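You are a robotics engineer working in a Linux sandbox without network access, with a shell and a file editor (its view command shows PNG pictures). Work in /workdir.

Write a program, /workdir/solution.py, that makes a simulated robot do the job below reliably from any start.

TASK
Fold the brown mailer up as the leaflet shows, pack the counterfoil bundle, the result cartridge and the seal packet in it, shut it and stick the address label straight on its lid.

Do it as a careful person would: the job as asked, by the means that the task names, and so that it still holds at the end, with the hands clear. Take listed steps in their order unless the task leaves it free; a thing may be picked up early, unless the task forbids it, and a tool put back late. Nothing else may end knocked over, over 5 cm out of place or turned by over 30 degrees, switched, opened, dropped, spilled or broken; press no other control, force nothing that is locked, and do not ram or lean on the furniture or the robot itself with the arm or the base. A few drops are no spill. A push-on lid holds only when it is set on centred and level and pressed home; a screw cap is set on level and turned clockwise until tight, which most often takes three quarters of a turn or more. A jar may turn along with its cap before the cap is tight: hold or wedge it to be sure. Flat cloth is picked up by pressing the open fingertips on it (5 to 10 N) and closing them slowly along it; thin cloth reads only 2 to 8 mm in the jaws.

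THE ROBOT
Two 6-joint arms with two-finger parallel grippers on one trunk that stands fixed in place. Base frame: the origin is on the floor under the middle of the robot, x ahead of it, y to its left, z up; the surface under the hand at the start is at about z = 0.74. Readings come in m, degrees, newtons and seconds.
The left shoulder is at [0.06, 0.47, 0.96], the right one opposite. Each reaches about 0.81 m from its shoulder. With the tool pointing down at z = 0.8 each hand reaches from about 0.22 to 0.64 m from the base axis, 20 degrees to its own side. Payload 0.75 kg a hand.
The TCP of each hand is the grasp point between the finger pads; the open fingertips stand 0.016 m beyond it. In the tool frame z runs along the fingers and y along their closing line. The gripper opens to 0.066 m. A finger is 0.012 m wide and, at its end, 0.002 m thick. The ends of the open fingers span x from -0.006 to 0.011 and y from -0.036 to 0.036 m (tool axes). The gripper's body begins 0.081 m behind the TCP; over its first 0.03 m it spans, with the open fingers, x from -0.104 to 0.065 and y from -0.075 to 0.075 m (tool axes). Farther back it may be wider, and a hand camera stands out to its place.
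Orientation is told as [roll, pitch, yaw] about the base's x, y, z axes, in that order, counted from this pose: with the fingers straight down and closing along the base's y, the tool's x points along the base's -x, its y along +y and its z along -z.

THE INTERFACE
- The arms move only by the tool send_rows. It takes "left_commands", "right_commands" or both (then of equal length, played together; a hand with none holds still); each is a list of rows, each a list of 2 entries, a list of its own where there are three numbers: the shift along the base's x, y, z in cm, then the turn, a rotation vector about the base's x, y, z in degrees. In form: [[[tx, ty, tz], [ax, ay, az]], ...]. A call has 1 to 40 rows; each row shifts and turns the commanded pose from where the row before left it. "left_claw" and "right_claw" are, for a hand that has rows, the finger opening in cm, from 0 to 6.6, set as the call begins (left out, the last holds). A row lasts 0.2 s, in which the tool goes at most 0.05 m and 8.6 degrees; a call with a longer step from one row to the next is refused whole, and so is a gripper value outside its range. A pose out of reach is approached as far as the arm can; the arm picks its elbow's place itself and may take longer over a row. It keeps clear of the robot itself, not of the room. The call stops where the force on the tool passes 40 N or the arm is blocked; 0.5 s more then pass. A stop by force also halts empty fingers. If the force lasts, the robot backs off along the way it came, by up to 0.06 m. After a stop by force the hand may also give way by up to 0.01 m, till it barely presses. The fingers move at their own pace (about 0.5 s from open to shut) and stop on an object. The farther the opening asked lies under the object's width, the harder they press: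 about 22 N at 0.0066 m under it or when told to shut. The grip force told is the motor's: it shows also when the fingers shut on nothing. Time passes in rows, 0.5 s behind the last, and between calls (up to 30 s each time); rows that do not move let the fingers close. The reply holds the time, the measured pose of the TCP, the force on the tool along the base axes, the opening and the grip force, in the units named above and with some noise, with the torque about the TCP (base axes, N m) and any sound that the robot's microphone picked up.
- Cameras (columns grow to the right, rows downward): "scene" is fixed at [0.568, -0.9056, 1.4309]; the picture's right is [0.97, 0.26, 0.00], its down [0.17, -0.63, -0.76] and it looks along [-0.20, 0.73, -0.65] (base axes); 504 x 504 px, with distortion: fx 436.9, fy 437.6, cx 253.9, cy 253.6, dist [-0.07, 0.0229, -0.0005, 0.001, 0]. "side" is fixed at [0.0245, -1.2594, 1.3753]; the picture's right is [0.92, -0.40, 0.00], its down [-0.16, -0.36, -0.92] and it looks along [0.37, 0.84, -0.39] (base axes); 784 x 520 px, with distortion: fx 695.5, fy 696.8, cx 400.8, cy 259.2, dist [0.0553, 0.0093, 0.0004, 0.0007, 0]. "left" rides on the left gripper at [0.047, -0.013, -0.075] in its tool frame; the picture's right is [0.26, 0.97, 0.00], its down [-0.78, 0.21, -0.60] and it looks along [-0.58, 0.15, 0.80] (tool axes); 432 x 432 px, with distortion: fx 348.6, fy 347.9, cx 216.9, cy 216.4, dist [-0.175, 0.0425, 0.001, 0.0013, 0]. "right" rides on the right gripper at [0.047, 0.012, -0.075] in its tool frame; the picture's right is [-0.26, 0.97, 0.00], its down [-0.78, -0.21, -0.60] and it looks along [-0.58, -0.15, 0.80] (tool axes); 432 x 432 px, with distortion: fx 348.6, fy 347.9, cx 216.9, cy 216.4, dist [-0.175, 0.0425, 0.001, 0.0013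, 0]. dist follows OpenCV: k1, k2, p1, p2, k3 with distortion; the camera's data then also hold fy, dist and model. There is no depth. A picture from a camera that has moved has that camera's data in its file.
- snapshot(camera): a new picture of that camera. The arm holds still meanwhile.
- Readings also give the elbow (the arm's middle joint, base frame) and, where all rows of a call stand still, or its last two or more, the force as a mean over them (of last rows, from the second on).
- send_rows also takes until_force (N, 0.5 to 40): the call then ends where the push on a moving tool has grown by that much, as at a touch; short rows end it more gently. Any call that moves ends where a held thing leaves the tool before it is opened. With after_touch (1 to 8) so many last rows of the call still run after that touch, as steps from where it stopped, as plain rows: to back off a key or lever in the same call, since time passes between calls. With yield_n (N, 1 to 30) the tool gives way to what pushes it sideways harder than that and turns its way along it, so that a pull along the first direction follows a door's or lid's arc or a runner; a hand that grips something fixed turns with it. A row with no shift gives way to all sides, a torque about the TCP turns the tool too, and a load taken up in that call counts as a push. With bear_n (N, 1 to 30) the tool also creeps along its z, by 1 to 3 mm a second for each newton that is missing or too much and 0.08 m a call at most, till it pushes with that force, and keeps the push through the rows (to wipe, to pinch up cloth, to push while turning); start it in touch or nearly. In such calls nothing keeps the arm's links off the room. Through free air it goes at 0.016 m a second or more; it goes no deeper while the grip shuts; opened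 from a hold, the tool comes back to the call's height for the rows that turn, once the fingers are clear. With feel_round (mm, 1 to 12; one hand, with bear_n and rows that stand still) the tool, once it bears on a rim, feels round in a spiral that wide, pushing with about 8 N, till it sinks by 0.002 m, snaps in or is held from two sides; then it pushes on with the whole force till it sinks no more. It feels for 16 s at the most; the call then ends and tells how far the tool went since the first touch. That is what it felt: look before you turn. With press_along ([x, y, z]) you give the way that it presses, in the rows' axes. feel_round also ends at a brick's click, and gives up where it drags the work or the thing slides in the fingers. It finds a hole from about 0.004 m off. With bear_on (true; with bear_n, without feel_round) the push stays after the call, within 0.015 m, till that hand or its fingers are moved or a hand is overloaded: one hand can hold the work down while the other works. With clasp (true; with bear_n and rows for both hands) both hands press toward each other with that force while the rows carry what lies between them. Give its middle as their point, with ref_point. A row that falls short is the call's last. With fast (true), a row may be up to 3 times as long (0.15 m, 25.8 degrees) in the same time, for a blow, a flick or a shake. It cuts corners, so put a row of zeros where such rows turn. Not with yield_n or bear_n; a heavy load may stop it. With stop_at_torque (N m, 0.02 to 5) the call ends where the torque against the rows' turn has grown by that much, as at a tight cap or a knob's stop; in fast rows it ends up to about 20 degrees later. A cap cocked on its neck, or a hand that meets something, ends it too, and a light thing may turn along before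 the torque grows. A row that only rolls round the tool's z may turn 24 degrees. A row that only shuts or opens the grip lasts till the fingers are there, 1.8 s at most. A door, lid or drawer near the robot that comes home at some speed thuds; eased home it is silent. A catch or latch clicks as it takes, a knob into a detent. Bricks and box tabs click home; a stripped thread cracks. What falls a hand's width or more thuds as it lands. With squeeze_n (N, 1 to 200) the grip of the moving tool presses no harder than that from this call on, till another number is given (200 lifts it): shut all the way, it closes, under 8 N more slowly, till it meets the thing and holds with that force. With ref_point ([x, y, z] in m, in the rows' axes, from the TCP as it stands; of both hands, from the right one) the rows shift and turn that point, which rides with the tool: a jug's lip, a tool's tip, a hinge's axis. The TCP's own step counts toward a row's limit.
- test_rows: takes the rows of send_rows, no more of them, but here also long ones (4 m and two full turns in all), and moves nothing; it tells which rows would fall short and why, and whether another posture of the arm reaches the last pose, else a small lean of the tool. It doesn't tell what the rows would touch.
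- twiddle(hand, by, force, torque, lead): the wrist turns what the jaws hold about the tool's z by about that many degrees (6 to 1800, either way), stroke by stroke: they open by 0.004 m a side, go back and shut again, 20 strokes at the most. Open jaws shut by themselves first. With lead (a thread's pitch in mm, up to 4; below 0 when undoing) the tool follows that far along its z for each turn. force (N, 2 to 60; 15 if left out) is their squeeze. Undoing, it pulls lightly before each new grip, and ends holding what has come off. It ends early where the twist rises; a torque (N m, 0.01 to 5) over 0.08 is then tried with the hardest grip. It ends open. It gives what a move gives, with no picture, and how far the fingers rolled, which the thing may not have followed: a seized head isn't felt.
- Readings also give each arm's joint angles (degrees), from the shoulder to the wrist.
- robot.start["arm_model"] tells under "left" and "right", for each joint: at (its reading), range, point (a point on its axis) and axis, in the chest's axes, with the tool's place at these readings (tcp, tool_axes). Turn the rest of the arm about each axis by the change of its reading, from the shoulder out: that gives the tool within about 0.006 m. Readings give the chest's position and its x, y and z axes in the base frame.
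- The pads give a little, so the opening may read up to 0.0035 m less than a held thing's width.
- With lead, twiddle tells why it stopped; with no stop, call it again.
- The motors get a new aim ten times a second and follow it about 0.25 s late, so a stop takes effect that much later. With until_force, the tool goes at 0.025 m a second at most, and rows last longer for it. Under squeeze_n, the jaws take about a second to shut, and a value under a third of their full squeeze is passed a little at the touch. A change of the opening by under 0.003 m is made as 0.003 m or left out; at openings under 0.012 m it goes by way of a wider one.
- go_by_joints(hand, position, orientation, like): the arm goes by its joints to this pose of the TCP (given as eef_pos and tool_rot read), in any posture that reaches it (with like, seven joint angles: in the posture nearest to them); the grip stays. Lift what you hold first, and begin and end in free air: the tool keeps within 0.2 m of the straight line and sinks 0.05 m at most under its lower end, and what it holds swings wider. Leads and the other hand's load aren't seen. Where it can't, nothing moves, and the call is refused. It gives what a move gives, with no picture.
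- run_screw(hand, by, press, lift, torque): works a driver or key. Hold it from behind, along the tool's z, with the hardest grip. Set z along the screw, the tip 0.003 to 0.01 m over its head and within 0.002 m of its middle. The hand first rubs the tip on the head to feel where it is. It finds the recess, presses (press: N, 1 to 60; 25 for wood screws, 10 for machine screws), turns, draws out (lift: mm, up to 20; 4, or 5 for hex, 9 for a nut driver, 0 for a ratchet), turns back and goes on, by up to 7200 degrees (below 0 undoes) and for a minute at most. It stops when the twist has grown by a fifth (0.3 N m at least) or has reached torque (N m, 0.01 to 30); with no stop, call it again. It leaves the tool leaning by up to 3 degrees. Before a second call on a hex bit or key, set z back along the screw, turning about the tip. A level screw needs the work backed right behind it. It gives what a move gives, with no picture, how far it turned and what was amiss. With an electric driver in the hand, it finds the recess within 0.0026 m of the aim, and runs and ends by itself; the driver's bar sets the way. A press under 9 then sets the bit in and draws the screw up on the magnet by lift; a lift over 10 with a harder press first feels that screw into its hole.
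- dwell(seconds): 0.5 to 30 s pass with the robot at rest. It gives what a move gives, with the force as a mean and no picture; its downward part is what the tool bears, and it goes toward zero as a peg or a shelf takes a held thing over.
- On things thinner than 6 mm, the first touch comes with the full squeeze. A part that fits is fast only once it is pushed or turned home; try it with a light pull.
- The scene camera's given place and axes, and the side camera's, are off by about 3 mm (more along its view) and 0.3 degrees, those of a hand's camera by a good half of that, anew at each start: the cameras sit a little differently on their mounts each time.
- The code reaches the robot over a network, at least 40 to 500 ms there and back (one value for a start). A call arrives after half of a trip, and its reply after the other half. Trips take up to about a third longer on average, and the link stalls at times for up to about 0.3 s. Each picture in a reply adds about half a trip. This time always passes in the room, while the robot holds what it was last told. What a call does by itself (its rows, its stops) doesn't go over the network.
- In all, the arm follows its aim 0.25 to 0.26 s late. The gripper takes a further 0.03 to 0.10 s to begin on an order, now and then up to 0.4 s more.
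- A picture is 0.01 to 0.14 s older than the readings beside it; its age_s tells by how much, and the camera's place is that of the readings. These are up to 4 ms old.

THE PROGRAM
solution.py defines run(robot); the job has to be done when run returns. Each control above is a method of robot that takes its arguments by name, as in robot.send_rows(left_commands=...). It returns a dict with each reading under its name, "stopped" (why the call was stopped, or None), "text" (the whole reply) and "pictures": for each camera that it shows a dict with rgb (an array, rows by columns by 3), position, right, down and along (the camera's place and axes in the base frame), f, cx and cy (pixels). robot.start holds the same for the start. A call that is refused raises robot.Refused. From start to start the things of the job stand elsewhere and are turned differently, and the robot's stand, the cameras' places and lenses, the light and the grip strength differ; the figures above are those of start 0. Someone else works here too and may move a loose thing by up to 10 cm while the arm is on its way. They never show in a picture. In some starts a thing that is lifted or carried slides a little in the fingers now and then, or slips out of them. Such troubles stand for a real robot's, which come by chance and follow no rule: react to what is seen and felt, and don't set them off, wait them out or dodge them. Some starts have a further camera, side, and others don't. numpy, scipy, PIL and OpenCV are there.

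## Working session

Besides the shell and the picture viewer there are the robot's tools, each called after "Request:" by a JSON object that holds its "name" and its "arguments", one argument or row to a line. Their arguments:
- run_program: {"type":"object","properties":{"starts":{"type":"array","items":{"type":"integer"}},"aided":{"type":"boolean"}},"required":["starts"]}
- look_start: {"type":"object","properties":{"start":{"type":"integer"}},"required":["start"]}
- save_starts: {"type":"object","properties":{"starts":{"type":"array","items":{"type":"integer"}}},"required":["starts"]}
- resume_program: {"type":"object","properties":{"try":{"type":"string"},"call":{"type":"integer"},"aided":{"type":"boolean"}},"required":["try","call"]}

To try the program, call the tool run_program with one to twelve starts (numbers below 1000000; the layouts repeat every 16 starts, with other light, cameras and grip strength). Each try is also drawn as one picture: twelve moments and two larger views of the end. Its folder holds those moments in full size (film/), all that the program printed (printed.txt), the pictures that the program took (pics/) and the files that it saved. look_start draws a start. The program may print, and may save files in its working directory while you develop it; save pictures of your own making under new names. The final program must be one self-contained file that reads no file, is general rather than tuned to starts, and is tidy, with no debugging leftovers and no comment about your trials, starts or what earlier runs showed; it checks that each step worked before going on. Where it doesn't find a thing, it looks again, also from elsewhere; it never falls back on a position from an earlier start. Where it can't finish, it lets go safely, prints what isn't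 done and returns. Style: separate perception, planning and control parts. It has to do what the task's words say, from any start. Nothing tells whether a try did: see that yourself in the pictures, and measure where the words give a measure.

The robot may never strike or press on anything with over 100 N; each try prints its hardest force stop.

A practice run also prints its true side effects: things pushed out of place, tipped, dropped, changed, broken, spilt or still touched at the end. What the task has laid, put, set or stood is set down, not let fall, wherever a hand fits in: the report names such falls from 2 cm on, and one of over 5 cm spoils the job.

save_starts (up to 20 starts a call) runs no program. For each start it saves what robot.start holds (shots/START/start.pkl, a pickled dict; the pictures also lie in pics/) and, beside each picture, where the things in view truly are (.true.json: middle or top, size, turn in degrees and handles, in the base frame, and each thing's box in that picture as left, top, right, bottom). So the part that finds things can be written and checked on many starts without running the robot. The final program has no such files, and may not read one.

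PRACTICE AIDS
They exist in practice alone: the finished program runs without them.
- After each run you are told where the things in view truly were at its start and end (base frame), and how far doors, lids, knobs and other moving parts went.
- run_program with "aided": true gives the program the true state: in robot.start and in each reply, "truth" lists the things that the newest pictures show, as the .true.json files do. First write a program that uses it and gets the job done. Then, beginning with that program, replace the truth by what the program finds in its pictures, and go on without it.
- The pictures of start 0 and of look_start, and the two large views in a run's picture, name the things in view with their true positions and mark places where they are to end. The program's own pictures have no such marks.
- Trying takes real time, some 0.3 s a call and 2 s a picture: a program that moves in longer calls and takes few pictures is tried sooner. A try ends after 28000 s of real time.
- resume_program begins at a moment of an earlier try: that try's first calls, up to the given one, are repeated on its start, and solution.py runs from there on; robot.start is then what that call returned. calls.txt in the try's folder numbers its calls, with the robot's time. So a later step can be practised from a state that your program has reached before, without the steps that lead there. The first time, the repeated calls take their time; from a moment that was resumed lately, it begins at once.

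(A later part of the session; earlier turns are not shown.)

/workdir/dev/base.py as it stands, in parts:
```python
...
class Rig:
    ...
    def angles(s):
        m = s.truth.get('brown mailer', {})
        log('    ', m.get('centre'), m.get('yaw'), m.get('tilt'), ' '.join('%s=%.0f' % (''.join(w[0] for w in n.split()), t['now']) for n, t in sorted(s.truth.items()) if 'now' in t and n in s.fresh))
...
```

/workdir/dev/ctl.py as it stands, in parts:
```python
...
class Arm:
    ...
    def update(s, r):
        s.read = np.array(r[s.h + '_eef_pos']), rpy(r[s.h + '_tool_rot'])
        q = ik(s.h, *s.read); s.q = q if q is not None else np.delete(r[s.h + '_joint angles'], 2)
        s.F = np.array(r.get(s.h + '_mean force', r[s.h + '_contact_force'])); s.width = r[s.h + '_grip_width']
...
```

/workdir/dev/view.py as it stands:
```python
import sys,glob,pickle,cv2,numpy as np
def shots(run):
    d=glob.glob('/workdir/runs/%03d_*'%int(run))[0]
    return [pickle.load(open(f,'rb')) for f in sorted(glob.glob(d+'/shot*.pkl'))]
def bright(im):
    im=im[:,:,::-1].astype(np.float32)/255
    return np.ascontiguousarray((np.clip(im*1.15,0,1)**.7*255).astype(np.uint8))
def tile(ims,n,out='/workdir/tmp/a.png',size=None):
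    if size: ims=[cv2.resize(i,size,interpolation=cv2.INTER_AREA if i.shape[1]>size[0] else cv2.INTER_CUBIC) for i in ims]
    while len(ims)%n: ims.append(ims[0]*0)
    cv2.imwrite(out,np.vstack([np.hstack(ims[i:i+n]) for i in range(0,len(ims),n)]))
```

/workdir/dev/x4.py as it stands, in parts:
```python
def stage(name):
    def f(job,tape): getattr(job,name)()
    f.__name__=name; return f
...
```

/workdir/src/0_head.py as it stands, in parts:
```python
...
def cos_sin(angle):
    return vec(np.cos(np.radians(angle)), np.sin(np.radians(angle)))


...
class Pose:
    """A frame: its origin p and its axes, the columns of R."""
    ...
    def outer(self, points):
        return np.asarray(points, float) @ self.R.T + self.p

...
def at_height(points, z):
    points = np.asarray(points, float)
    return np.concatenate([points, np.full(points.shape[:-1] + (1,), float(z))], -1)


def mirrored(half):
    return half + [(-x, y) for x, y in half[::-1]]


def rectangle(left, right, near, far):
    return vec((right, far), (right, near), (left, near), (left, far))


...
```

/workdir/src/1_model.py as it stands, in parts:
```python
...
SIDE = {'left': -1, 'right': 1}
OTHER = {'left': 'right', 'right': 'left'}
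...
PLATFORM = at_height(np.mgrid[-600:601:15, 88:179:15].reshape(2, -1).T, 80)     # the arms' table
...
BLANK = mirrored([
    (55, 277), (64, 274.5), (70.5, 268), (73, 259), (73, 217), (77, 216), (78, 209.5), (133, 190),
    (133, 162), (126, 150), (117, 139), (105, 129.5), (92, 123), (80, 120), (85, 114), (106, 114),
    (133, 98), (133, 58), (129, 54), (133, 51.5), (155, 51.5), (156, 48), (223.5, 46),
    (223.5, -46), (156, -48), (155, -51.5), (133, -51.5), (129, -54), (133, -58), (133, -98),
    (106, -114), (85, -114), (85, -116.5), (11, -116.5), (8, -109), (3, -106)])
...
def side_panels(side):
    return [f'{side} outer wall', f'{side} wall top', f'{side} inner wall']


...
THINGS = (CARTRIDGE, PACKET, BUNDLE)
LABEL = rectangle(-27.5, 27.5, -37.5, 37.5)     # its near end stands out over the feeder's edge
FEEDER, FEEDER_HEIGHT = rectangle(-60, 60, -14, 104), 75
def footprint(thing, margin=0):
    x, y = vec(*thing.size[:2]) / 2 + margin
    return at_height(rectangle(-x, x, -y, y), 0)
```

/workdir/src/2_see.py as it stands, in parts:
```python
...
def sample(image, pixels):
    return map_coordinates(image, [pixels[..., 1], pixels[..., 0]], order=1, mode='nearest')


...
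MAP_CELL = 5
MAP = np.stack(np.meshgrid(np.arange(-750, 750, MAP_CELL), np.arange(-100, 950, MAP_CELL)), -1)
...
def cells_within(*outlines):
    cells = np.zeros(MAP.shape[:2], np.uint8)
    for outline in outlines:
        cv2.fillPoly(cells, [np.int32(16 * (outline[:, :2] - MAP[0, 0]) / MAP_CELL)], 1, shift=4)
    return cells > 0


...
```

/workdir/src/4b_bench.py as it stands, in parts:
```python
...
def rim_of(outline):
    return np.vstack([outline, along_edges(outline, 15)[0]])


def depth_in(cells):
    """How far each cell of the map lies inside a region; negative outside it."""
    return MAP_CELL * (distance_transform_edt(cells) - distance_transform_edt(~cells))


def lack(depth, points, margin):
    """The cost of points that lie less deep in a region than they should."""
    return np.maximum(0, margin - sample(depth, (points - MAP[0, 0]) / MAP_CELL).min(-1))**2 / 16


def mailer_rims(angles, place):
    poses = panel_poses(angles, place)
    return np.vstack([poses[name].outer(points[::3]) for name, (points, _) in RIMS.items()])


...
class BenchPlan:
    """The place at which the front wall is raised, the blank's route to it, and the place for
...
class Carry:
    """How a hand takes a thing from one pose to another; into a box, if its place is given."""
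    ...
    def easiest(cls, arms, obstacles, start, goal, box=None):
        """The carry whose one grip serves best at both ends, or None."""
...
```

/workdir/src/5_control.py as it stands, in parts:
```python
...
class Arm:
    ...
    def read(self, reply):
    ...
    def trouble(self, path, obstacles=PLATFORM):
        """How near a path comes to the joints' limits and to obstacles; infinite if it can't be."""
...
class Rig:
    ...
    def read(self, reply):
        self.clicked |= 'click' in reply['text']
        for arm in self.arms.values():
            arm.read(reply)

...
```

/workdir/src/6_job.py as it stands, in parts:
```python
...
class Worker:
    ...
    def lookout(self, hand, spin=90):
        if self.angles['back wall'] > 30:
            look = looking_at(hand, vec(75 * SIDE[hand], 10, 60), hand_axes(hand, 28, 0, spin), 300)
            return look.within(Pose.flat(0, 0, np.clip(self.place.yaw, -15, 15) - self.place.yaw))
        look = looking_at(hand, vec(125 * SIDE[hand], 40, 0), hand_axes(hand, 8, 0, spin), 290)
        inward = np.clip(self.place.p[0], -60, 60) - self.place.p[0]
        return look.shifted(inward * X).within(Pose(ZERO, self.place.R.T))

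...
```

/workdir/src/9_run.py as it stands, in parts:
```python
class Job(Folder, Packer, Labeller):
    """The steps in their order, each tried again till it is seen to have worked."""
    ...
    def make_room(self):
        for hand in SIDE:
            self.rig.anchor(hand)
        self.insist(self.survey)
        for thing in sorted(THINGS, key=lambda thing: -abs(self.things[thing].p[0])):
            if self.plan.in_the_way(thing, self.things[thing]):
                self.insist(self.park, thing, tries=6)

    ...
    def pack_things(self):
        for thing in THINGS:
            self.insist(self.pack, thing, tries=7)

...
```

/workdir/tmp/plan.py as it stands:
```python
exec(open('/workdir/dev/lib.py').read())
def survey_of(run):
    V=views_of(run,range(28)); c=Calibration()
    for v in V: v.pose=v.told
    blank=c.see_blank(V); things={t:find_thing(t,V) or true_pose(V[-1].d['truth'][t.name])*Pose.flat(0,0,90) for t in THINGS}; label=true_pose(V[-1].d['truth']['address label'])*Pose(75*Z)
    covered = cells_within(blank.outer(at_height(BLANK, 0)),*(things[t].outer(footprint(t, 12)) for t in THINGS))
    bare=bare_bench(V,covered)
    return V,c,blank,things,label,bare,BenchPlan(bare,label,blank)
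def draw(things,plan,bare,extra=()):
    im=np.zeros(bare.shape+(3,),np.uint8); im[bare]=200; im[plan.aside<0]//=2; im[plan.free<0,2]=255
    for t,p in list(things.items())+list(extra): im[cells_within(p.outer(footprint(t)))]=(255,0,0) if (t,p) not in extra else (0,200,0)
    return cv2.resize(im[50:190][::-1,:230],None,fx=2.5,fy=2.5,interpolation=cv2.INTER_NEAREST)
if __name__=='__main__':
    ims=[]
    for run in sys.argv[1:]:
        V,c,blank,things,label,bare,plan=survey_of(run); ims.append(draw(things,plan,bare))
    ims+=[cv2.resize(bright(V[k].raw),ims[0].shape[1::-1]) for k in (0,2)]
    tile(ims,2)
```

```bash
cd /workdir && sed -n 260,700p src/6_job.py
```

```text
            self.locate([hand], ['front wall'])
            if self.angles['front wall'] > 7:
                break
            self.lift_edge(hand, hinge, -Y, hand_axes(hand, 0, -16, 90), 65, 23, 30)
        else:
            return False
        self.go(hand, [at(90, 100), at(76, 20), at(74, 1)], FULL_OPENING)
        self.go(hand, [under(a, a / 11, FULL_OPENING)
                       for a in (7, 14, 21, 28, *range(35, 86, 10))], step=6)
        self.go(hand, under(85, 8), 36, step=8)
        self.go(hand, [under(a, a / 11) for a in range(95, 136, 10)], step=6)
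        for force in np.arange(14.5, 21, .7):
            if wall() < 145:
                self.go(hand, under(wall(), force), rest=2)
        self.rig.wait(30)
        self.go(hand, [under(a, max(0, a - 90) / 4) for a in range(135, 60, -10)], step=10)
        self.rise()
        self.angles['front wall'] = 88
        self.locate(unsure=['front wall', 'left front ear', 'right front ear'])
        return self.angles['front wall'] > 86

    def square_front(self, hand):
        """Rocks the front wall between open fingers, till it is left just short of upright."""
        def astride(y):
            return Aim((50 * SIDE[hand], y - 51.5, 55), hand_axes(hand, 16, 0, 90))

        back = -19
        for _ in range(4):
            if 85.8 < self.angles['front wall'] < 89.3:
                return
            start = astride(-62 * cos_sin(self.angles['front wall'])[0])
            self.go(hand, [start.shifted(60 * Z), start.shifted(20 * Z)], 40)
            self.go(hand, [start, *map(astride, (18, 26, 26, -10, -15, back, back, -8))], step=8)
            self.go(hand, self.above(hand), step=15)
            self.angles['front wall'] = 88
            self.locate([hand])
            back += np.clip(87.7 - self.angles['front wall'], -3, 3)

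    def fold_front_ear(self, hand):
        """Sweeps an ear of the upright front wall round and squeezes it onto the wall."""
        s = SIDE[hand]

        def near(x, y, opening):
            return finger_at(vec(s * (85 + x), y - 51.5, 16), hand_axes(hand, 10, -10, 90),
                             -Y, opening)

        def far(x, y, opening=FULL_OPENING):
            return finger_at(vec(s * (85 + x), y - 51.5, 28), hand_axes(hand, 16, 0, 90),
                             Y, opening)

        self.keep_in_place()
        self.hold_base(OTHER[hand], 30, 45)
        self.go(hand, [near(44, -38, 60).shifted(90 * Z), near(44, -38, 60)], 60)
        self.go(hand, [near(44, 0, 60), near(40, 18, 60)], step=8)
        self.go(hand, [near(30, 32, 20), near(15, 40, 20)], 20, step=8)
        self.go(hand, [near(64, 30, 20), far(62, 5, 20)], step=15)
        self.go(hand, far(42, 5), FULL_OPENING)
        self.go(hand, [far(35, 16), far(22, 25), far(7, 30), far(-5, 34)], step=8)
        self.go(hand, far(-16, 29, 36), 36, step=8)
        self.go(hand, far(-24, 19, 23), 23, step=8)
        self.go(hand, far(-28, 7, 9), 0, rest=3)
        caught = self.layers(hand) >= 2
        self.go(hand, far(-28, 46), FULL_OPENING)
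        self.go(hand, [far(-33, 56), far(-35, 56).shifted(45 * Z)], step=10)
        self.go(hand, self.above(hand))
        self.angles.update({'front wall': 84, f'{hand} front ear': 90})
        self.locate([hand])
        self.square_front(hand)
        return caught

    def bend_ear(self, hand, hinge):
        """Gets a finger under a lifted ear and bends it right over, so that it stays upright."""
        out, axes = SIDE[hand] * X, hand_axes(hand, 25)

        def at(x, z, push=ZERO):
            return finger_at(hinge + x * out + z * Z, axes, out, FULL_OPENING, push)

        def under(a, force=0):
            depth = np.interp(a, (10, 90), (7, 12))
            x, z = 48 * cos_sin(a) + 1.5 * cos_sin(a - 90) - depth * cos_sin(max(a, 65))
            return at(x, max(0, z + 1.5), -force * max(cos_sin(a)[0], 0) * out)

        self.go(hand, [at(58, 12), at(56, -1, -Z)]
                + [under(a, 3) for a in (7, 18, 28, 40, 55, 70, 85)], step=6)
        self.go(hand, [under(a) for a in np.linspace(97, 176, 8)], step=12)
        self.go(hand, [under(a) for a in np.linspace(161, 65, 6)], step=20)
        self.go(hand, self.way_off(hand, 10 * out + 50 * Z))

    def fold_back_ear(self, hand):
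        hinge, ear = vec(85 * SIDE[hand], 74, 0), f'{hand} back ear'
        beside_ear = self.angles[f'{OTHER[hand]} back ear'] > 0
        self.keep_in_place()
        self.hold_base(OTHER[hand], 70, *((4, 42) if beside_ear else (20, 50)))
        self.lift_edge(hand, hinge, SIDE[hand] * X, hand_axes(hand, 16), 48, 12, 33)
        self.bend_ear(hand, hinge)
        self.angles[ear] = 89
        self.locate([hand], [ear])
        upright = self.angles[ear] > 25
        self.angles[ear] = 89 * upright
        return upright

    def loosen_side(self, hand):
        """Bends a side's walls up a little, so that a finger fits under them later."""
        out, axes = SIDE[hand] * X, hand_axes(hand, 25)

        def at(x, z, push=ZERO):
            return finger_at(x * out + (0, -10, max(z, -1)), axes, out, FULL_OPENING, push)

        def under(a, push=ZERO):
            return at(*side_wall_point(a, .8 * a) - 9 * cos_sin(max(65, 1.8 * a)), push)

        if not self.aim(OTHER[hand]).push.any():
            self.keep_in_place()
            self.hold_base(OTHER[hand], 30, 45)
        self.lift_edge(hand, 138.5 * out - 10 * Y, out, hand_axes(hand, 16), 85, 12, 29)
        self.go(hand, [at(233, 12), at(230, -1)]
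                + [under(a, -2 * out) for a in (2, *np.linspace(5, 55, 8))], step=8)
        self.go(hand, [under(45), under(35), at(235, 70), at(235, 130)])
        self.angles.update(zip(side_panels(hand), (20, 7, 5)))
        self.locate([hand], side_panels(hand)[:1])
        return self.angles[f'{hand} outer wall'] > 10

    def urge_back_wall(self, angle):
        """Pushes harder on the held ear bit by bit, till the wall has turned on by an angle."""
        def push(force):
            aim = self.aim('left')
            self.go('left', aim.shifted(ZERO, aim.push - force * unit((0, .35, 1))))

        def reached():
            return angle_of(*BACK_HINGE.inner(self.tips('left'))[1:])

        goal = reached() + angle
        for _ in range(20):
            if goal - reached() > 1.5:
                push(np.clip((goal - reached()) / 8, .6, 1.5))
        push(-2)

    def ease_back_wall(self, angle):
        """Lets the wall go back by an angle, turning the hand with it."""
        held = self.rig.arms['left'].tips.within((self.place * BACK_HINGE).inverse())
        self.go('left', held.within(BACK_HINGE
                                    * Pose(ZERO, turn(-angle * X))).shifted(ZERO, -3 * Z), twist=1)

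    def raise_back(self):
        """Turns the back wall up by its pinched ears. The left hand ends holding it upright."""
        def pinch(hand, wall, out, up, lean, force):
            aims = (Aim(ear_point(hand, wall, out, up) + SIDE[hand] * out * cos_sin(tilt)[1] * X,
                        hand_axes(hand, tilt, lean, 180), -force * Z) for tilt in range(20))
            return in_reach(hand, aims, self.place, spare=10)

        def low(hand, wall, lean, force=0):
            return pinch(hand, wall, 40, 12, lean, force)

        def high(wall, lean, force=0):
            return pinch('left', wall, 30, 44, lean, force)

        self.keep_in_place()
        self.both(lambda hand: Aim((140 * SIDE[hand], 20, 140), hand_axes(hand, 0, 0, 180)))
        self.both(lambda hand: [Aim(ear_point(hand, 0, z, 12), low(hand, 0, lean).R)
                                for z, lean in ((95, 4), (60, 9))] + [low(hand, 0, 10)], 26)
        self.rig.grip(SIDE, 0)
        if not all(map(self.layers, SIDE)):
            raise Stopped('a back ear was missed')
        self.both(lambda hand: [low(hand, wall, 10 - .97 * wall, 2 + wall / 7)
                                for wall in range(5, 46, 5)], step=3, twist=3)
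        self.move({'left': low('left', 45, -33), 'right': low('right', 45, -33, 13)})
        self.rig.grip(['left'], 16)
        self.go('left', high(45, 10), step=10)
        self.rig.grip(['left'], 0)
        for wall, lean in ((53, -24), (61, -13), (70, -4)):
            self.move({'left': high(wall, 55 - wall, wall / 3 - 12),
                       'right': low('right', wall, lean, 13)},
                      step=3, twist=3)
        self.move({'left': high(70, -15, 16), 'right': low('right', 70, -4)})
        self.rig.grip(['right'], 16)
        self.go('right', self.way_off('right', vec(0, -5, 70))
                + [Aim((170, -20, 130), hand_axes('right', 10, -3, 170))])
        self.go('left', [high(79, -21, 16), high(88, -26, 16)], step=3, twist=3)
        self.angles['back wall'] = 82
        for unsure in [['back wall']] + 7 * [[]]:
            self.locate(['right'], unsure)
            missing = 86.5 - self.angles['back wall']
            if missing < 2:
                break
            self.urge_back_wall(missing)
            self.angles['back wall'] = 87
        else:
            raise Failure('the back wall does not come upright')
        if missing < -3:
            self.ease_back_wall(-missing)
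            self.locate(['right'])
        return True

    def turned_to_reach(self, hand, aim_for):
        """The aim with the camera as far round toward the lid as the wrist allows."""
        for spin in range(180, 100, -2):
            q = self.rig.arms[hand].posture(aim_for(spin).within(self.place))
            if q is not None and -167 < q[5] < 100:
                break
        return aim_for(spin)

    def roll_side(self, hand):
        """Pushes an outer wall up and curls the inner wall over the ears."""
        s, y = SIDE[hand], -10

        def inner_finger(x, z, tilt, opening):
            return self.turned_to_reach(hand, lambda spin: finger_at(
                vec(s * x, y, z), hand_axes(hand, tilt, -3, spin), -s * X, opening))

        def poke(wall):
            knee = max(15, .3 * wall)
            x, z = side_wall_point(wall, knee) - 13 * cos_sin(max(84, wall + knee))
            return inner_finger(x + 2.5, z, 30, 16)

        sprung_back = self.angles[f'{hand} wall top'] + self.angles[f'{hand} inner wall'] > 70
        if sprung_back:
            sweep = [inner_finger(x, z, 38, FULL_OPENING)
                     for x, z in ((125, 170), (120, 85), (90, 85), (38, 80))]
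            self.go(hand, sweep[:2], FULL_OPENING)
            self.go(hand, sweep[2:], step=8)
        else:
            self.go(hand, [inner_finger(235, z, 30, 16) for z in (130, 50)] + [poke(20)], 16)
            self.go(hand, [poke(wall) for wall in (30, 40, 50, 60, 70, 80, 88)], step=12)
            self.go(hand, inner_finger(*side_wall_point(89, 34, 24) + (2.5, 0), 30, 16), step=8)
        self.angles.update(zip(side_panels(hand), (50, 55, 45)))
        for knee, along, tilt, slack in CURLING[3 * sprung_back:]:
            x, z = side_wall_point(90, knee, along)
            opening = min(FULL_OPENING, (89.5 + slack - x) / cos_sin(tilt)[0])
            self.go(hand, inner_finger(x, z, tilt, opening), opening, step=6)

    def seat_tab(self, hand):
        """Squeezes a rolled side slowly, bearing down till its tab finds the slot."""
        def astride(x, z, force=0):
            return Aim((SIDE[hand] * x, -10, z), hand_axes(hand, 0, -3, 180), -force * Z)

        def follow():
            self.place *= Pose((self.tips(hand)[0] - 85 * SIDE[hand]) * X)

        self.go(hand, astride(76, 22), 29, step=5)
        self.go(hand, astride(73, 10), 35, step=5)
        self.go(hand, astride(80, 10), 0, rest=2)
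        follow()
        holder = self.aim(OTHER[hand])
        self.go(OTHER[hand], holder.shifted(ZERO, 7 * unit(holder.push)))
        self.go(hand, astride(85, 25), 14)
        for squeeze, force in SEATING:
            if not self.rig.clicked:
                self.go(hand, astride(85, 23, force), 0, rest=3, squeeze_n=squeeze)
        follow()
        self.go(hand, astride(85, self.tips(hand)[2], 3), rest=1)
        self.rig.grip([hand], 16, squeeze_n=200)
        self.go(hand, [astride(85, 60), astride(85, 84).shifted(-8 * Y)], 20)

    def press_home(self, hand):
        def over(z, force=0):
            return Aim((SIDE[hand] * 83.5, -18, z), hand_axes(hand, 0, -3, 180), -force * Z)

        self.go(hand, over(84), 0)
        self.go(hand, [over(74), over(69, 3), over(68, 11)], step=2.5, rest=3)
        self.go(hand, self.way_off(hand, vec(0, -10, 40)) + [self.aside(hand)])

    def fold_side(self, hand):
        """Rolls a side in till its tab is heard to click home. The other hand keeps its hold."""
        hold, self.rig.clicked = self.rig.arms[OTHER[hand]].aim, False
        for _ in range(4):
            try:
                self.roll_side(hand)
                self.seat_tab(hand)
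                self.press_home(hand)
            except Stopped:
                self.withdraw([hand])
            if self.rig.clicked:
                self.angles.update(zip(side_panels(hand), (90, 94, 85.5)))
                self.locked.update(side_panels(hand), [f'{hand} front ear', f'{hand} back ear'])
                return
            self.rig.move({OTHER[hand]: hold})
            self.locate([hand], side_panels(hand))
        raise Failure(f'the tab of the {hand} side does not click home')

    def hold_wall(self, hand):
        """Grips a finished side wall from above and bears down on it."""
        spot = Aim((84.5 * SIDE[hand], 20, 48), hand_axes(hand, 0, -27, 180))
        self.locate([hand])
        self.go(hand, [self.aside(hand), spot.shifted(vec(0, -15, 45)), spot], 28)
        self.rig.grip([hand], 0)
        if not self.layers(hand):
            raise Stopped('a side wall was missed')
        self.go(hand, spot.shifted(ZERO, -10 * Z))
        return True

    def let_go(self, hand):
        self.go(hand, self.aim(hand).shifted(ZERO))
        self.rig.grip([hand], 26)
        self.go(hand, [self.aim(hand).shifted(vec(0, -10, 60)), self.aside(hand)])

    def beside_lid(self, hand, x, y, z, tilt, opening):
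        """The aim with the near finger so far out from a wing's hinge and before the lid."""
        upright = panel_poses(self.angles)['lid'] * panel_poses({'back wall': 90})['lid'].inverse()
        return finger_at(vec(SIDE[hand] * (77 + x), 51.5 - y, z), hand_axes(hand, tilt, 0, 90), -Y,
                         opening).within(upright)

    def hold_lid(self, hand):
        """Grips the upright lid from the side, over its flat wing."""
        self.go(hand, [self.beside_lid(hand, x, 15, 120, tilt, 30)
                       for x, tilt in ((100, 70), (70, 70), (30, 72), (-16, 80))], 30)
        self.rig.grip([hand], 0)
        if not self.layers(hand):
            raise Stopped('the lid was missed')
        self.go(hand, self.aim(hand).shifted(ZERO, -8 * Z))

    def bend_tuck(self, hand, most):
        """Bends the tuck flap over the held lid, far enough to stay part way."""
        def behind(angle, gap=0, force=0):
            flap = panel_poses({**self.angles, 'tuck flap': angle})['tuck flap']
            return finger_at(flap.outer((-30 * SIDE[hand], 263, -1.5 - gap)),
                             hand_axes(hand, 25, 0, 90), Y,
                             FULL_OPENING, force * flap.R[:, 2])

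        bend = self.angles['tuck flap']
        start = behind(bend, 12)
        self.go(hand, [self.above(hand, 250), start.shifted(40 * Z), start])
        self.go(hand, [behind(a, 0, 4) for a in np.linspace(bend, most, 9)], step=7)
        self.go(hand, [behind(a, 3) for a in np.linspace(most - 12, 45, 4)]
                + [start.shifted(vec(0, -30, 25)), self.lookout(hand).shifted(110 * Z)], step=15)

    def fold_wing(self, hand):
        """Sweeps a wing round and squeezes it onto the lid."""
        def at(x, y, opening=46):
            return self.beside_lid(hand, x, y, 120, 70, opening)

        self.go(hand, [at(100, -22), at(75, -22), at(46, -22)], 46)
        self.go(hand, [at(*r * cos_sin(a) + 2.5 * cos_sin(a - 90))
                       for a, r in ((0, 47), (20, 47), (40, 45), (60, 42), (80, 39),
                                    (100, 38), (120, 39), (135, 40))], step=6)
        self.go(hand, at(-33, 18, 22), 22)
        self.go(hand, at(-38, 7, 9), 0, rest=2)
        self.go(hand, self.aim(hand).shifted(ZERO, -6 * Z))
        if self.layers(hand) not in (2, 3):
            raise Stopped('a wing of the lid was missed')
        self.angles[f'{hand} lid wing'] = 172

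    def free_wings(self):
        def at(hand, x, y, opening):
            return self.beside_lid(hand, x, y, 120, 70, opening)

        self.both(lambda hand: at(hand, -38, 7, 9))
        self.both(lambda hand: at(hand, -30, 26, 34), 34)
        self.both(lambda hand: [at(hand, x, y, 50) for x, y in ((-14, 38), (20, 40), (90, 40))],
                  50, step=10)

    def fold_lid_flaps(self, first):
        """Creases the tuck flap and both wings; one hand holds the lid while the other works."""
        second = OTHER[first]
        self.angles[f'{first} lid wing'] = min(100, self.angles[f'{first} lid wing'])
        self.keep_in_place()
        if self.angles[f'{first} lid wing'] > 50:
            self.fold_wing(first)
        else:
            self.hold_lid(second)
            for most in (106, 118, 130):
                self.locate([first], ['lid', 'tuck flap'])
                if self.angles['tuck flap'] > 45:
                    break
                self.bend_tuck(first, most)
                self.angles['tuck flap'] = 58
            self.fold_wing(first)
            self.go(second, self.aim(second).shifted(ZERO))
            self.rig.grip([second], 30)
            self.go(second, [self.beside_lid(second, x, 15, 120, 71, 30) for x in (30, 80)])
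        self.locate([second], ['lid'])
        self.fold_wing(second)
        self.rig.wait(1)
        self.free_wings()
        self.angles.update({'left lid wing': 100, 'right lid wing': 100})
        return True

    def bear_on_wall(self, hand):
        """Holds the box down by the top of a side wall, clear of the lid."""
        s = SIDE[hand]
        spot = Aim((84 * s, -2, 72), hand_axes(hand, 62, 0, 90))
        self.go(hand, [spot.shifted(vec(60 * s, 0, 25)), spot.shifted(8 * Z)], 56)
        self.go(hand, spot.shifted(ZERO, -10 * Z), step=3)

    def tuck_in(self, hand):
        """Brings the lid down by the fold of its tuck flap, bent to pass the front wall."""
        def over_fold(lid, bend, opening=None):
            poses = panel_poses({'back wall': 90, 'lid': lid, 'tuck flap': bend})
            lean = 3 - .48 * lid
            near = poses['tuck flap'].outer((5 * SIDE[hand], 252, -1.5))
            across = turn(-lean * X) @ Y
            opening = opening or -(poses['lid'].inner(near)[2]
                                   + 1.5) / (across @ poses['lid'].R[:, 2])
            return finger_at(near, hand_axes(hand, 22, lean, 90), -Y, opening, -4 * Z), opening

        def tucked():
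            self.locate(unsure=['lid', 'tuck flap'])
            return self.lid_angle > 52 and self.angles['tuck flap'] > 82

        if tucked():
            return True
        self.keep_in_place()
        self.bear_on_wall(OTHER[hand])
        self.locate([hand], ['lid', 'tuck flap'])
        lid, bend = self.lid_angle, self.angles['tuck flap']
        start = over_fold(lid, bend - 15, 52)[0]
        self.go(hand, [self.above(hand, 235), start.shifted(vec(100 * SIDE[hand], 0, 45)),
                       start.shifted(30 * Z)], 52)
        self.go(hand, [start, over_fold(1.2 * lid, bend + 15, 52)[0],
                       over_fold(1.33 * lid, 110, 52)[0]], step=8)
        for pose in ((1.33 * lid + 3, 112), (22, 112), (38, 115), (50, 118), (58, 117), (68, 106)):
            if pose[0] > 1.33 * lid:
                self.go(hand, *over_fold(*pose), step=4)
        self.rig.grip([hand], 58)
        self.go(hand, self.aim(hand).shifted(vec(0, -25, 60)), step=10)
        self.go(OTHER[hand], self.way_off(OTHER[hand], vec(-80 * SIDE[hand], 0, 40)))
        self.angles.update({'lid': 66, 'tuck flap': 100})
        return tucked()

    def press_lid(self, hand):
        def on_lid(lid, gap=0, force=0):
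            pose = panel_poses({'back wall': 90, 'lid': lid})['lid']
            return Aim(pose.outer((0, 196, -1.5 - gap)), hand_axes(hand, 0, -10, 180), -force * Z)

        lid = self.lid_angle
        self.go(hand, [on_lid(lid, 12).shifted(vec(100 * SIDE[hand], 0, 40)), on_lid(lid, 12)], 50)
        self.go(hand, [on_lid(lid), on_lid(lid + 3, 0, 6), on_lid(90, 0, 12)], step=4, rest=2)
        down = self.tips(hand)[2] < 71
        self.go(hand, self.way_off(hand, 70 * Z))
        self.angles.update({'lid': 90, 'tuck flap': 90})
        self.locate(unsure=['lid'])
        return down and self.lid_angle > LID_DOWN
```

```bash
cd /workdir && ./ed 4b <<'E'
ON_LID = at_height(mirrored([(68, 0)]), 63)
=====
ON_LID = at_height(mirrored([(68, 0)]), 63)
WAITING_ROOM = np.mgrid[-120:121:40, -120:121:40, -20:221:40].reshape(3, -1).T  # of an idle hand
#####
        """The carry whose one grip serves best at both ends, or None."""
=====
        """The carry whose one grip serves best at both ends, given each hand's obstacles."""
#####
arms[hand].trouble(path, obstacles)) < least:
=====
arms[hand].trouble(path, obstacles[hand])) < least:
E
./ed 6 <<'E'
    def obstacles(self):
        feeder = self.label.outer(at_height(np.vstack([rim_of(FEEDER), LABEL]), 0))
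        return np.vstack([PLATFORM, feeder, mailer_rims(self.angles, self.place)])
=====
    def obstacles(self):
        """For each hand, the points to keep clear of while the other hand stands by."""
        feeder = self.label.outer(at_height(np.vstack([rim_of(FEEDER), LABEL]), 0))
        return {hand: np.vstack([PLATFORM, feeder, mailer_rims(self.angles, self.place),
                                 WAITING_ROOM + self.place.outer(self.lookout(other).p)])
                for hand, other in OTHER.items()}
E
./ed 7 <<'E'
trouble([look], self.obstacles()) < 2:
=====
trouble([look], self.obstacles()[hand]) < 2:
#####
        now, later = self.obstacles(), mailer_rims({'back wall': 90}, box)
=====
        now, later = self.obstacles(), dict.fromkeys(SIDE, mailer_rims({'back wall': 90}, box))
E
./build x4; python3 dev/wrap.py; time ./mockall; cat dev/lib.py; ls runs | tail -60 | tr '\n' ' '; nproc
```

```text
import glob,pickle,sys,json,time
exec(''.join(open(f).read() for f in sorted(glob.glob('/workdir/src/*.py'))))
exec(open('/workdir/dev/view.py').read())
np.set_printoptions(precision=2,suppress=True,linewidth=200)
def q_of(r,h): return joint_angles(h,ROBOT*Pose(1000*np.array(r[h+'_eef_pos']),Rotation.from_euler('xyz',r[h+'_tool_rot'],degrees=True).as_matrix()@np.diag([-1.,1,-1])))
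def old_views(d):
    S=[pickle.load(open(f,'rb')) for f in sorted(glob.glob(d+'/shot*.pkl'))]; V=[]
    for s in S:
        v=View(s['cam'],s,q_of(s['r'],s['cam']) if s['cam'] in SIDE else None); v.tag=s['tag']; v.truth=s['truth']; v.raw=s['rgb']; v.r=s['r']; V.append(v)
    return V
def true_pose(t): return Pose.flat(-1000*t['centre'][1],1000*t['centre'][0],t['yaw']+90)
def set_tint(v,w):
    if np.ndim(w): v.bench_tint=w
    else: v.bench_tint=np.median(v.tint[v.lit&(abs(v.warmth-w)<.03)],0)
def run_dir(run): return glob.glob('/workdir/runs/%s*'%run)[0]
def tape_of(run):
    f=open(run_dir(run)+'/tape.pkl','rb'); T={}
    while True:
        try: r=pickle.load(f); T.update([r if isinstance(r,tuple) else (len(T),r)])
        except EOFError: return T
def views_of(run,only=None):
    T=tape_of(run); V=[]
    for f in sorted(glob.glob(run_dir(run)+'/view*.pkl')):
        d=pickle.load(open(f,'rb'))
        if only and d['n'] not in only: continue
        p=T[d['n']]['pictures'][d['camera']]; v=View(d['camera'],p,d['q']); v.raw=np.asarray(p['rgb']); v.d=d; v.n=d['n']; v.pose=Pose(*d['pose']); set_tint(v,d['warmth']); V.append(v)
    return V
def true_state(v):
    T=v.d['truth']; P=true_pose(T['brown mailer']); ang={n:t['now'] for n,t in T.items() if 'now' in t}
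    for n in sorted(T,key=lambda n:n in v.d['fresh']):
        t=T[n]
        if n.endswith(' ear'):
            k=n.split()[1]+' wall'
            if k in v.d['fresh']: continue
            u=(ROBOT.R@t['axis'])@P.R; u*=np.sign(u[2]+1e-9); a=angle_of(u[1]*(1 if k[0]=='b' else -1),u[2])%180; ang[k]=a if a<175 else a-180
    return Pose(v.d['shift'])*P,ang
def draw_model(im,v,place,ang,col=(0,255,0)):
    F=panel_poses(ang)
    for n,p in PANELS.items():
        o=np.array(p.outline,float); pts=np.vstack([np.linspace(a,b,8) for a,b in zip(o,np.roll(o,-1,0))])
        cv2.polylines(im,[np.int32(16*v.pixels((place*F[n]).outer(at_height(pts,0))))],True,col,1,cv2.LINE_AA,4)
    return im
def cal_sets():
    out={}
    for n,(S,B,T) in pickle.load(open('/workdir/tmp/cal.pkl','rb')).items():
        V=[]
        for c,p,q,P,w in S:
            v=View(c,p,q); v.pose=Pose(*P); set_tint(v,w); v.raw=np.asarray(p['rgb']); V.append(v)
        for c in ('left','right','scene'):
            W=[v for v in V if v.camera==c]; t=bench_tint(W)
            for v in W: v.bench_tint=t
        out[n]=V,Pose.flat(*B),T
    return out
def job_at(run,stage):
    G=globals()
    class In(pickle.Unpickler):
        def persistent_load(s,n): return None if n=='tape' else G[n]
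    return In(open(run_dir(run)+'/at_%s.pkl'%stage,'rb')).load()[0]
069_start14 069_start4 069_start7 069_start8 070_start7 071_start7 072_start17 072_start18 072_start21 072_start22 072_start25 072_start26 072_start27 072_start28 073_start26 074_start26 075_start26 076_start26 077_start26 078_start20 078_start24 078_start29 078_start30 078_start31 078_start35 078_start43 078_start44 079_start24 080_start24 081_start30 082_start30 083_start20 084_start20 085_start32 085_start33 085_start36 085_start39 085_start40 085_start45 085_start46 085_start54 086_start32 086_start34 086_start36 086_start37 086_start41 086_start42 086_start49 086_start56 087_start100 087_start101 087_start102 087_start103 087_start104 087_start105 087_start106 087_start107 087_start108 087_start109 088_start102 2
real	1m27.940s
user	2m51.354s
sys	0m2.660s
```

```bash
cd /workdir && cat > tmp/mc_prep.py <<'E'
exec(open('/workdir/tmp/plan.py').read().split("if __name__")[0])
R='086_start32 086_start49 086_start34 078_start35 086_start36 086_start37 088_start102 085_start39 086_start56 086_start41 086_start42 078_start43 078_start44 085_start45 085_start46 078_start31'.split()
out={}
for n,run in enumerate(R):
    if n%2!=int(sys.argv[1]): continue
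    try:
        V,c,blank,things,label,bare,plan=survey_of(run)
        f=lambda p:(p.p,p.R)
        out[n]=dict(blank=f(blank),things={t.name:f(p) for t,p in things.items()},label=f(label),bare=bare,joints=c.joints)
        print(n,run,blank.p.round(),round(blank.yaw),[(p.p[:2].round().tolist(),round(p.yaw)) for p in things.values()],label.p.round(),flush=True)
    except Exception as e: print(n,run,repr(e))
pickle.dump(out,open('/workdir/tmp/mc%s.pkl'%sys.argv[1],'wb'))
E
(python3 tmp/mc_prep.py 0 & python3 tmp/mc_prep.py 1; wait)
```

```text
1 086_start49 [114. 339.   0.] -8 [([-189.0, 376.0], -8), ([-75.0, 500.0], -68), ([-208.0, 519.0], -24)] [432. 290.  75.]
0 086_start32 [147. 416.   0.] -25 [([-245.0, 468.0], 86), ([-303.0, 571.0], 0), ([-124.0, 539.0], 85)] [409. 398.  75.]
3 078_start35 [  3. 338.   0.] 0 [([-380.0, 477.0], -9), ([-238.0, 533.0], 37), ([-275.0, 417.0], 15)] [353. 430.  75.]
2 086_start34 [132. 299.   0.] -3 [([-254.0, 394.0], -17), ([-141.0, 535.0], -9), ([-85.0, 432.0], 55)] [406. 420.  75.]
5 086_start37 [-80. 348.   0.] 32 [([-373.0, 384.0], -32), ([-314.0, 652.0], -52), ([-415.0, 537.0], -76)] [371. 471.  75.]
4 086_start36 [-170.  386.    0.] -4 [([-366.0, 523.0], 37), ([-475.0, 553.0], 79), ([-486.0, 302.0], 60)] [284. 508.  75.]
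6 088_start102 [208. 320.   0.] -21 [([-160.0, 459.0], -58), ([56.0, 497.0], -23), ([-127.0, 331.0], 68)] [461. 385.  75.]
7 085_start39 [ 83. 286.   0.] -30 [([-176.0, 471.0], -50), ([-177.0, 593.0], -45), ([-309.0, 586.0], 12)] [364. 233.  75.]
8 086_start56 [101. 336.   0.] -2 [([-189.0, 343.0], 45), ([-135.0, 475.0], 43), ([-139.0, 587.0], 47)] [480. 342.  75.]
9 086_start41 [102. 345.   0.] 30 [([-261.0, 636.0], 71), ([-151.0, 544.0], 58), ([-172.0, 333.0], 15)] [419. 555.  75.]
10 086_start42 [ 20. 319.   0.] -25 [([-351.0, 364.0], -72), ([-250.0, 479.0], 10), ([-284.0, 257.0], -78)] [392. 409.  75.]
11 078_start43 [ 17. 381.   0.] 38 [([-321.0, 325.0], -52), ([-311.0, 539.0], 5), ([-274.0, 441.0], 86)] [252. 593.  75.]
12 078_start44 [ 44. 348.   0.] 36 [([-317.0, 277.0], 54), ([-234.0, 569.0], -48), ([-394.0, 451.0], -7)] [373. 505.  75.]
13 085_start45 [ 26. 414.   0.] 132 [([-379.0, 277.0], 41), ([-275.0, 562.0], 52), ([-365.0, 440.0], -74)] [289. 520.  75.]
15 078_start31 [-35. 337.   0.] 3 [([-293.0, 470.0], 29), ([-326.0, 329.0], 70), ([-216.0, 612.0], 37)] [379. 487.  75.]
14 085_start46 [-58. 334.   0.] 50 [([-461.0, 582.0], 58), ([-469.0, 480.0], -88), ([-395.0, 279.0], 84)] [224. 422.  75.]
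```

```bash
cd /workdir && cat > tmp/mc.py <<'E'
exec(open('/workdir/dev/lib.py').read())
D={**pickle.load(open('/workdir/tmp/mc0.pkl','rb')),**pickle.load(open('/workdir/tmp/mc1.pkl','rb'))}
class R: start=pickle.load(open('/workdir/shots/0/start.pkl','rb'))
def moved(job,thing,rng,d,stage):
    p=job.things[thing]
    others=[q.outer(footprint(o,10)) for o,q in job.things.items() if q and o!=thing]
    mailer=job.place.outer(at_height(BLANK if stage=='room' else rectangle(-100,100,-62,62),0))
    ok=depth_in(d['bare']&~cells_within(mailer,*others))
    for _ in range(200):
        q=Pose(p.p+rng.uniform(35,100)*np.r_[cos_sin(rng.uniform(0,360)),0],p.R)
        if not lack(ok,q.outer(rim_of(footprint(thing)))[:,:2],8): return q
    return p
def trial(n,seed,plan):
    d=D[n]; rng=np.random.default_rng(seed); job=Job(R); job.rig.calibration.joints=d['joints']
    job.place,job.label,job.plan=Pose(*d['blank']),Pose(*d['label']),plan
    job.things={t:Pose(*d['things'][t.name]) for t in THINGS}; log=[]; when=[-1 if seed==0 else rng.integers(0,5)]; stage=['room']; packed=set()
    def carry(thing,c):
        when[0]-=1
        if when[0]==-1:
            job.things[thing]=moved(job,thing,rng,d,stage[0]); log.append('%s moved %s'%(thing.name[:3],job.things[thing].p[:2].round())); return False
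        job.things[thing]=c.goal; log.append('%s %s %s'%(thing.name[:3],c.hand[0],'box' if c.box else c.goal.p[:2].round()))
        if c.box: packed.add(thing)
        return True
    job.carry=carry; job.lies_in_box=lambda t:t in packed; job.survey=lambda:True; job.rig.anchor=lambda h:0; job.locate=lambda *a:0
    try:
        job.make_room(); stage[0]='pack'; job.place=plan.work_place
        job.angles.update({'front wall':90,'back wall':90,**{f'{s} {e} ear':90 for s in SIDE for e in('front','back')}})
        for s in SIDE: job.angles.update(zip(side_panels(s),(90,94,85.5)))
        job.pack_things(); return True,log
    except Failure as e: return False,log+[str(e)]
if __name__=='__main__':
  for n in eval(sys.argv[1]):
    d=D[n]; plan=BenchPlan(d['bare'],Pose(*d['label']),Pose(*d['blank'])); t=time.time(); bad=0
    for seed in range(int(sys.argv[2])):
        ok,log=trial(n,seed,plan); bad+=not ok
        if not ok or seed==0: print(n,seed,ok,'; '.join(log),flush=True)
    print('layout',n,'bad',bad,round(time.time()-t),'s',flush=True)
E
(timeout 560 python3 tmp/mc.py "range(0,16,2)" 8 > tmp/mc_a.txt 2>&1 & timeout 560 python3 tmp/mc.py "range(1,16,2)" 8 > tmp/mc_b.txt 2>&1; wait); cat tmp/mc_a.txt tmp/mc_b.txt
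```

```text
0 0 True res l [-290.  460.]; cou l [-210.  550.]; res l box; sea l box; cou l box
layout 0 bad 0 3 s
2 0 True res l [-270.  270.]; sea l [-190.  560.]; cou l [-210.  660.]; res l box; sea l box; cou l box
layout 2 bad 0 6 s
4 0 True res l box; sea l box; cou l box
layout 4 bad 0 1 s
6 0 True res l [-190.  560.]; cou l [-230.  280.]; sea r [250. 670.]; res l box; sea r box; cou l box
6 6 False res l [-190.  560.]; cou l [-230.  280.]; sea moved [ 17. 539.]; there is no room for the seal packet
layout 6 bad 1 321 s
8 0 True res l [-250.  280.]; cou l [-180.  620.]; sea l [-220.  520.]; res l box; sea l box; cou l box
8 1 False res l [-250.  280.]; cou l [-180.  620.]; sea moved [-76. 551.]; there is no room for the seal packet
1 0 True res l [-300.  380.]; sea l [-180.  640.]; res l box; sea l box; cou l box
layout 1 bad 0 4 s
3 0 True cou l [-300.  420.]; res l box; sea l box; cou l box
layout 3 bad 0 2 s
5 0 True res l box; sea l box; cou l box
layout 5 bad 0 1 s
7 0 True sea l [-190.  610.]; res l [-240.  510.]; res l box; sea l box; cou l box
layout 7 bad 0 4 s
9 0 True cou l [-240.  270.]; sea l [-200.  550.]; res l box; sea l box; cou l box
9 1 False cou l [-240.  270.]; sea l [-200.  550.]; res moved [-201.  712.]; there is no room for the result cartridge
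```

```bash
cd /workdir && sed -i 's/if not lack(ok,q.outer(rim_of(footprint(thing)))\[:,:2\],8): return q/if not lack(ok,q.outer(rim_of(footprint(thing)))[:,:2],8) and min(norm((q.p-shoulder(h))[:2]) for h in SIDE)<float(sys.argv[3]): return q/' tmp/mc.py && cat >> tmp/mc.py <<'E'
E
sed -i "s/^class R:/from itertools import islice\n_ps=BenchPlan.parking_spots; BenchPlan.parking_spots=lambda *a:islice(_ps(*a),300)\nclass R:/" tmp/mc.py
(timeout 560 python3 tmp/mc.py "range(0,16,2)" 25 625 > tmp/mc_a.txt 2>&1 & timeout 560 python3 tmp/mc.py "range(1,16,2)" 25 625 > tmp/mc_b.txt 2>&1; wait); cat tmp/mc_a.txt tmp/mc_b.txt | grep -v " 0 True"
```

```text
layout 0 bad 0 11 s
layout 2 bad 0 21 s
layout 4 bad 0 2 s
6 0 False res l [-190.  560.]; there is no room for the counterfoil bundle
6 1 False res l [-190.  560.]; there is no room for the counterfoil bundle
6 2 False res l [-190.  560.]; there is no room for the counterfoil bundle
6 3 False res l [-190.  560.]; there is no room for the counterfoil bundle
6 4 False res l [-190.  560.]; there is no room for the counterfoil bundle
6 5 False res l [-190.  560.]; there is no room for the counterfoil bundle
6 6 False res l [-190.  560.]; there is no room for the counterfoil bundle
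6 7 False res l [-190.  560.]; there is no room for the counterfoil bundle
6 8 False res l [-190.  560.]; there is no room for the counterfoil bundle
6 9 False res l [-190.  560.]; there is no room for the counterfoil bundle
6 10 False res l [-190.  560.]; there is no room for the counterfoil bundle
6 11 False res moved [-214.  419.]; res l [-190.  560.]; there is no room for the counterfoil bundle
6 12 False res l [-190.  560.]; there is no room for the counterfoil bundle
6 13 False res l [-190.  560.]; there is no room for the counterfoil bundle
6 14 False res moved [-218.  388.]; res l [-190.  560.]; there is no room for the counterfoil bundle
6 15 False res l [-190.  560.]; there is no room for the counterfoil bundle
6 16 False res l [-190.  560.]; there is no room for the counterfoil bundle
6 17 False res l [-190.  560.]; there is no room for the counterfoil bundle
6 18 False res l [-190.  560.]; there is no room for the counterfoil bundle
6 19 False res l [-190.  560.]; there is no room for the counterfoil bundle
6 20 False res l [-190.  560.]; there is no room for the counterfoil bundle
6 21 False res l [-190.  560.]; there is no room for the counterfoil bundle
6 22 False res l [-190.  560.]; there is no room for the counterfoil bundle
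6 23 False res moved [-107.  514.]; res l [-190.  560.]; there is no room for the counterfoil bundle
6 24 False res l [-190.  560.]; there is no room for the counterfoil bundle
layout 6 bad 25 281 s
8 0 False res l [-250.  280.]; cou l [-180.  620.]; there is no room for the seal packet
8 1 False res l [-250.  280.]; cou l [-180.  620.]; there is no room for the seal packet
8 2 False res l [-250.  280.]; cou l [-180.  620.]; there is no room for the seal packet
8 3 False res l [-250.  280.]; cou l [-180.  620.]; there is no room for the seal packet
8 4 False res l [-250.  280.]; cou l [-180.  620.]; there is no room for the seal packet
8 5 False res l [-250.  280.]; cou l [-180.  620.]; there is no room for the seal packet
8 6 False res l [-250.  280.]; cou l [-180.  620.]; there is no room for the seal packet
8 7 False res l [-250.  280.]; cou l [-180.  620.]; there is no room for the seal packet
8 8 False res l [-250.  280.]; cou l [-180.  620.]; there is no room for the seal packet
8 9 False res l [-250.  280.]; cou l [-180.  620.]; there is no room for the seal packet
8 10 False res l [-250.  280.]; cou l [-180.  620.]; there is no room for the seal packet
8 11 False res moved [-243.  302.]; res l [-250.  280.]; cou l [-180.  620.]; there is no room for the seal packet
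8 12 False res l [-250.  280.]; cou l [-180.  620.]; there is no room for the seal packet
8 13 False res l [-250.  280.]; cou l [-180.  620.]; there is no room for the seal packet
8 14 False res moved [-206.  287.]; res l [-250.  280.]; cou l [-180.  620.]; there is no room for the seal packet
8 15 False res l [-250.  280.]; cou l [-180.  620.]; there is no room for the seal packet
8 16 False res l [-250.  280.]; cou l [-180.  620.]; there is no room for the seal packet
8 17 False res l [-250.  280.]; cou l [-180.  620.]; there is no room for the seal packet
8 18 False res l [-250.  280.]; cou l [-180.  620.]; there is no room for the seal packet
8 19 False res l [-250.  280.]; cou l [-180.  620.]; there is no room for the seal packet
8 20 False res l [-250.  280.]; cou l [-180.  620.]; there is no room for the seal packet
8 21 False res l [-250.  280.]; cou moved [-110.  548.]; cou l [-180.  620.]; there is no room for the seal packet
8 22 False res l [-250.  280.]; cou l [-180.  620.]; there is no room for the seal packet
8 23 False res moved [-213.  308.]; res l [-250.  280.]; cou l [-180.  620.]; there is no room for the seal packet
8 24 False res l [-250.  280.]; cou moved [-194.  559.]; cou l [-190.  580.]; there is no room for the seal packet
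layout 8 bad 25 243 s
layout 1 bad 0 13 s
layout 3 bad 0 7 s
layout 5 bad 0 3 s
layout 7 bad 0 14 s
layout 9 bad 0 13 s
layout 11 bad 0 6 s
layout 13 bad 0 7 s
layout 15 bad 0 1 s
```

```bash
cd /workdir && sed -i 's/islice(_ps(\*a),300)/islice(_ps(*a),100000)/' tmp/mc.py && cat > tmp/mc_draw.py <<'E'
exec(open('/workdir/tmp/mc.py').read().split("if __name__")[0])
ims=[]
for n in eval(sys.argv[1]):
    d=D[n]; plan=BenchPlan(d['bare'],Pose(*d['label']),Pose(*d['blank']))
    goals=[]; _c=Carry.easiest.__func__
    job=Job(R); job.rig.calibration.joints=d['joints']; job.place,job.label,job.plan=Pose(*d['blank']),Pose(*d['label']),plan
    job.things={t:Pose(*d['things'][t.name]) for t in THINGS}; first=dict(job.things)
    def carry(thing,c): job.things[thing]=c.goal; print(n,thing.name,c.hand,c.goal.p,round(c.goal.yaw),'aside',sample(plan.aside,(c.goal.outer(rim_of(footprint(thing)))[:,:2]-MAP[0,0])/MAP_CELL).min().round(),'bench',sample(plan.on_bench,(c.goal.outer(rim_of(footprint(thing)))[:,:2]-MAP[0,0])/MAP_CELL).min().round(),round(time.time()-t0)); return True
    job.carry=carry; job.survey=lambda:True; job.rig.anchor=lambda h:0; t0=time.time(); job.make_room()
    bare=d['bare']; im=np.zeros(bare.shape+(3,),np.uint8); im[bare]=200; im[plan.aside<0]//=2; im[plan.free<0,2]=255
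    im[cells_within(job.place.outer(at_height(BLANK,0))),0]=160
    for t,p in first.items(): im[cells_within(p.outer(footprint(t)))]=(255,0,0)
    for t,p in job.things.items(): im[cells_within(p.outer(footprint(t)))]=(0,200,0)
    ims.append(cv2.resize(im[30:190][::-1,:],None,fx=2.5,fy=2.5,interpolation=cv2.INTER_NEAREST)); print(plan.front_place.p,plan.work_place.p)
tile(ims,2)
E
python3 tmp/mc_draw.py "[6,8,2,9]"; sed -n '/^MAP/p' src/*.py
```

```text
6 result cartridge left [-190.  560.    0.] 165 aside 15.0 bench 23.0 0
6 counterfoil bundle left [-230.  280.    0.] 75 aside 8.0 bench 17.0 39
6 seal packet right [250. 670.   0.] -30 aside 20.0 bench 125.0 39
[  0. 402.   0.] [  0. 372.   0.]
8 result cartridge left [-250.  280.    0.] 75 aside 16.0 bench 17.0 0
8 counterfoil bundle left [-180.  620.    0.] 165 aside 18.0 bench 38.0 0
8 seal packet left [-220.  520.    0.] 165 aside 18.0 bench 25.0 44
[  0. 402.   0.] [  0. 372.   0.]
2 result cartridge left [-270.  270.    0.] 165 aside 19.0 bench 21.0 0
2 seal packet left [-190.  560.    0.] 165 aside 18.0 bench 111.0 0
2 counterfoil bundle left [-210.  660.    0.] -75 aside 44.0 bench 58.0 1
[  0. 402.   0.] [  0. 372.   0.]
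9 counterfoil bundle left [-240.  270.    0.] 60 aside 19.0 bench 19.0 0
9 seal packet left [-200.  550.    0.] 90 aside 18.0 bench 172.0 0
[  0. 402.   0.] [  0. 372.   0.]
MAP_CELL = 5
MAP = np.stack(np.meshgrid(np.arange(-750, 750, MAP_CELL), np.arange(-100, 950, MAP_CELL)), -1)
```

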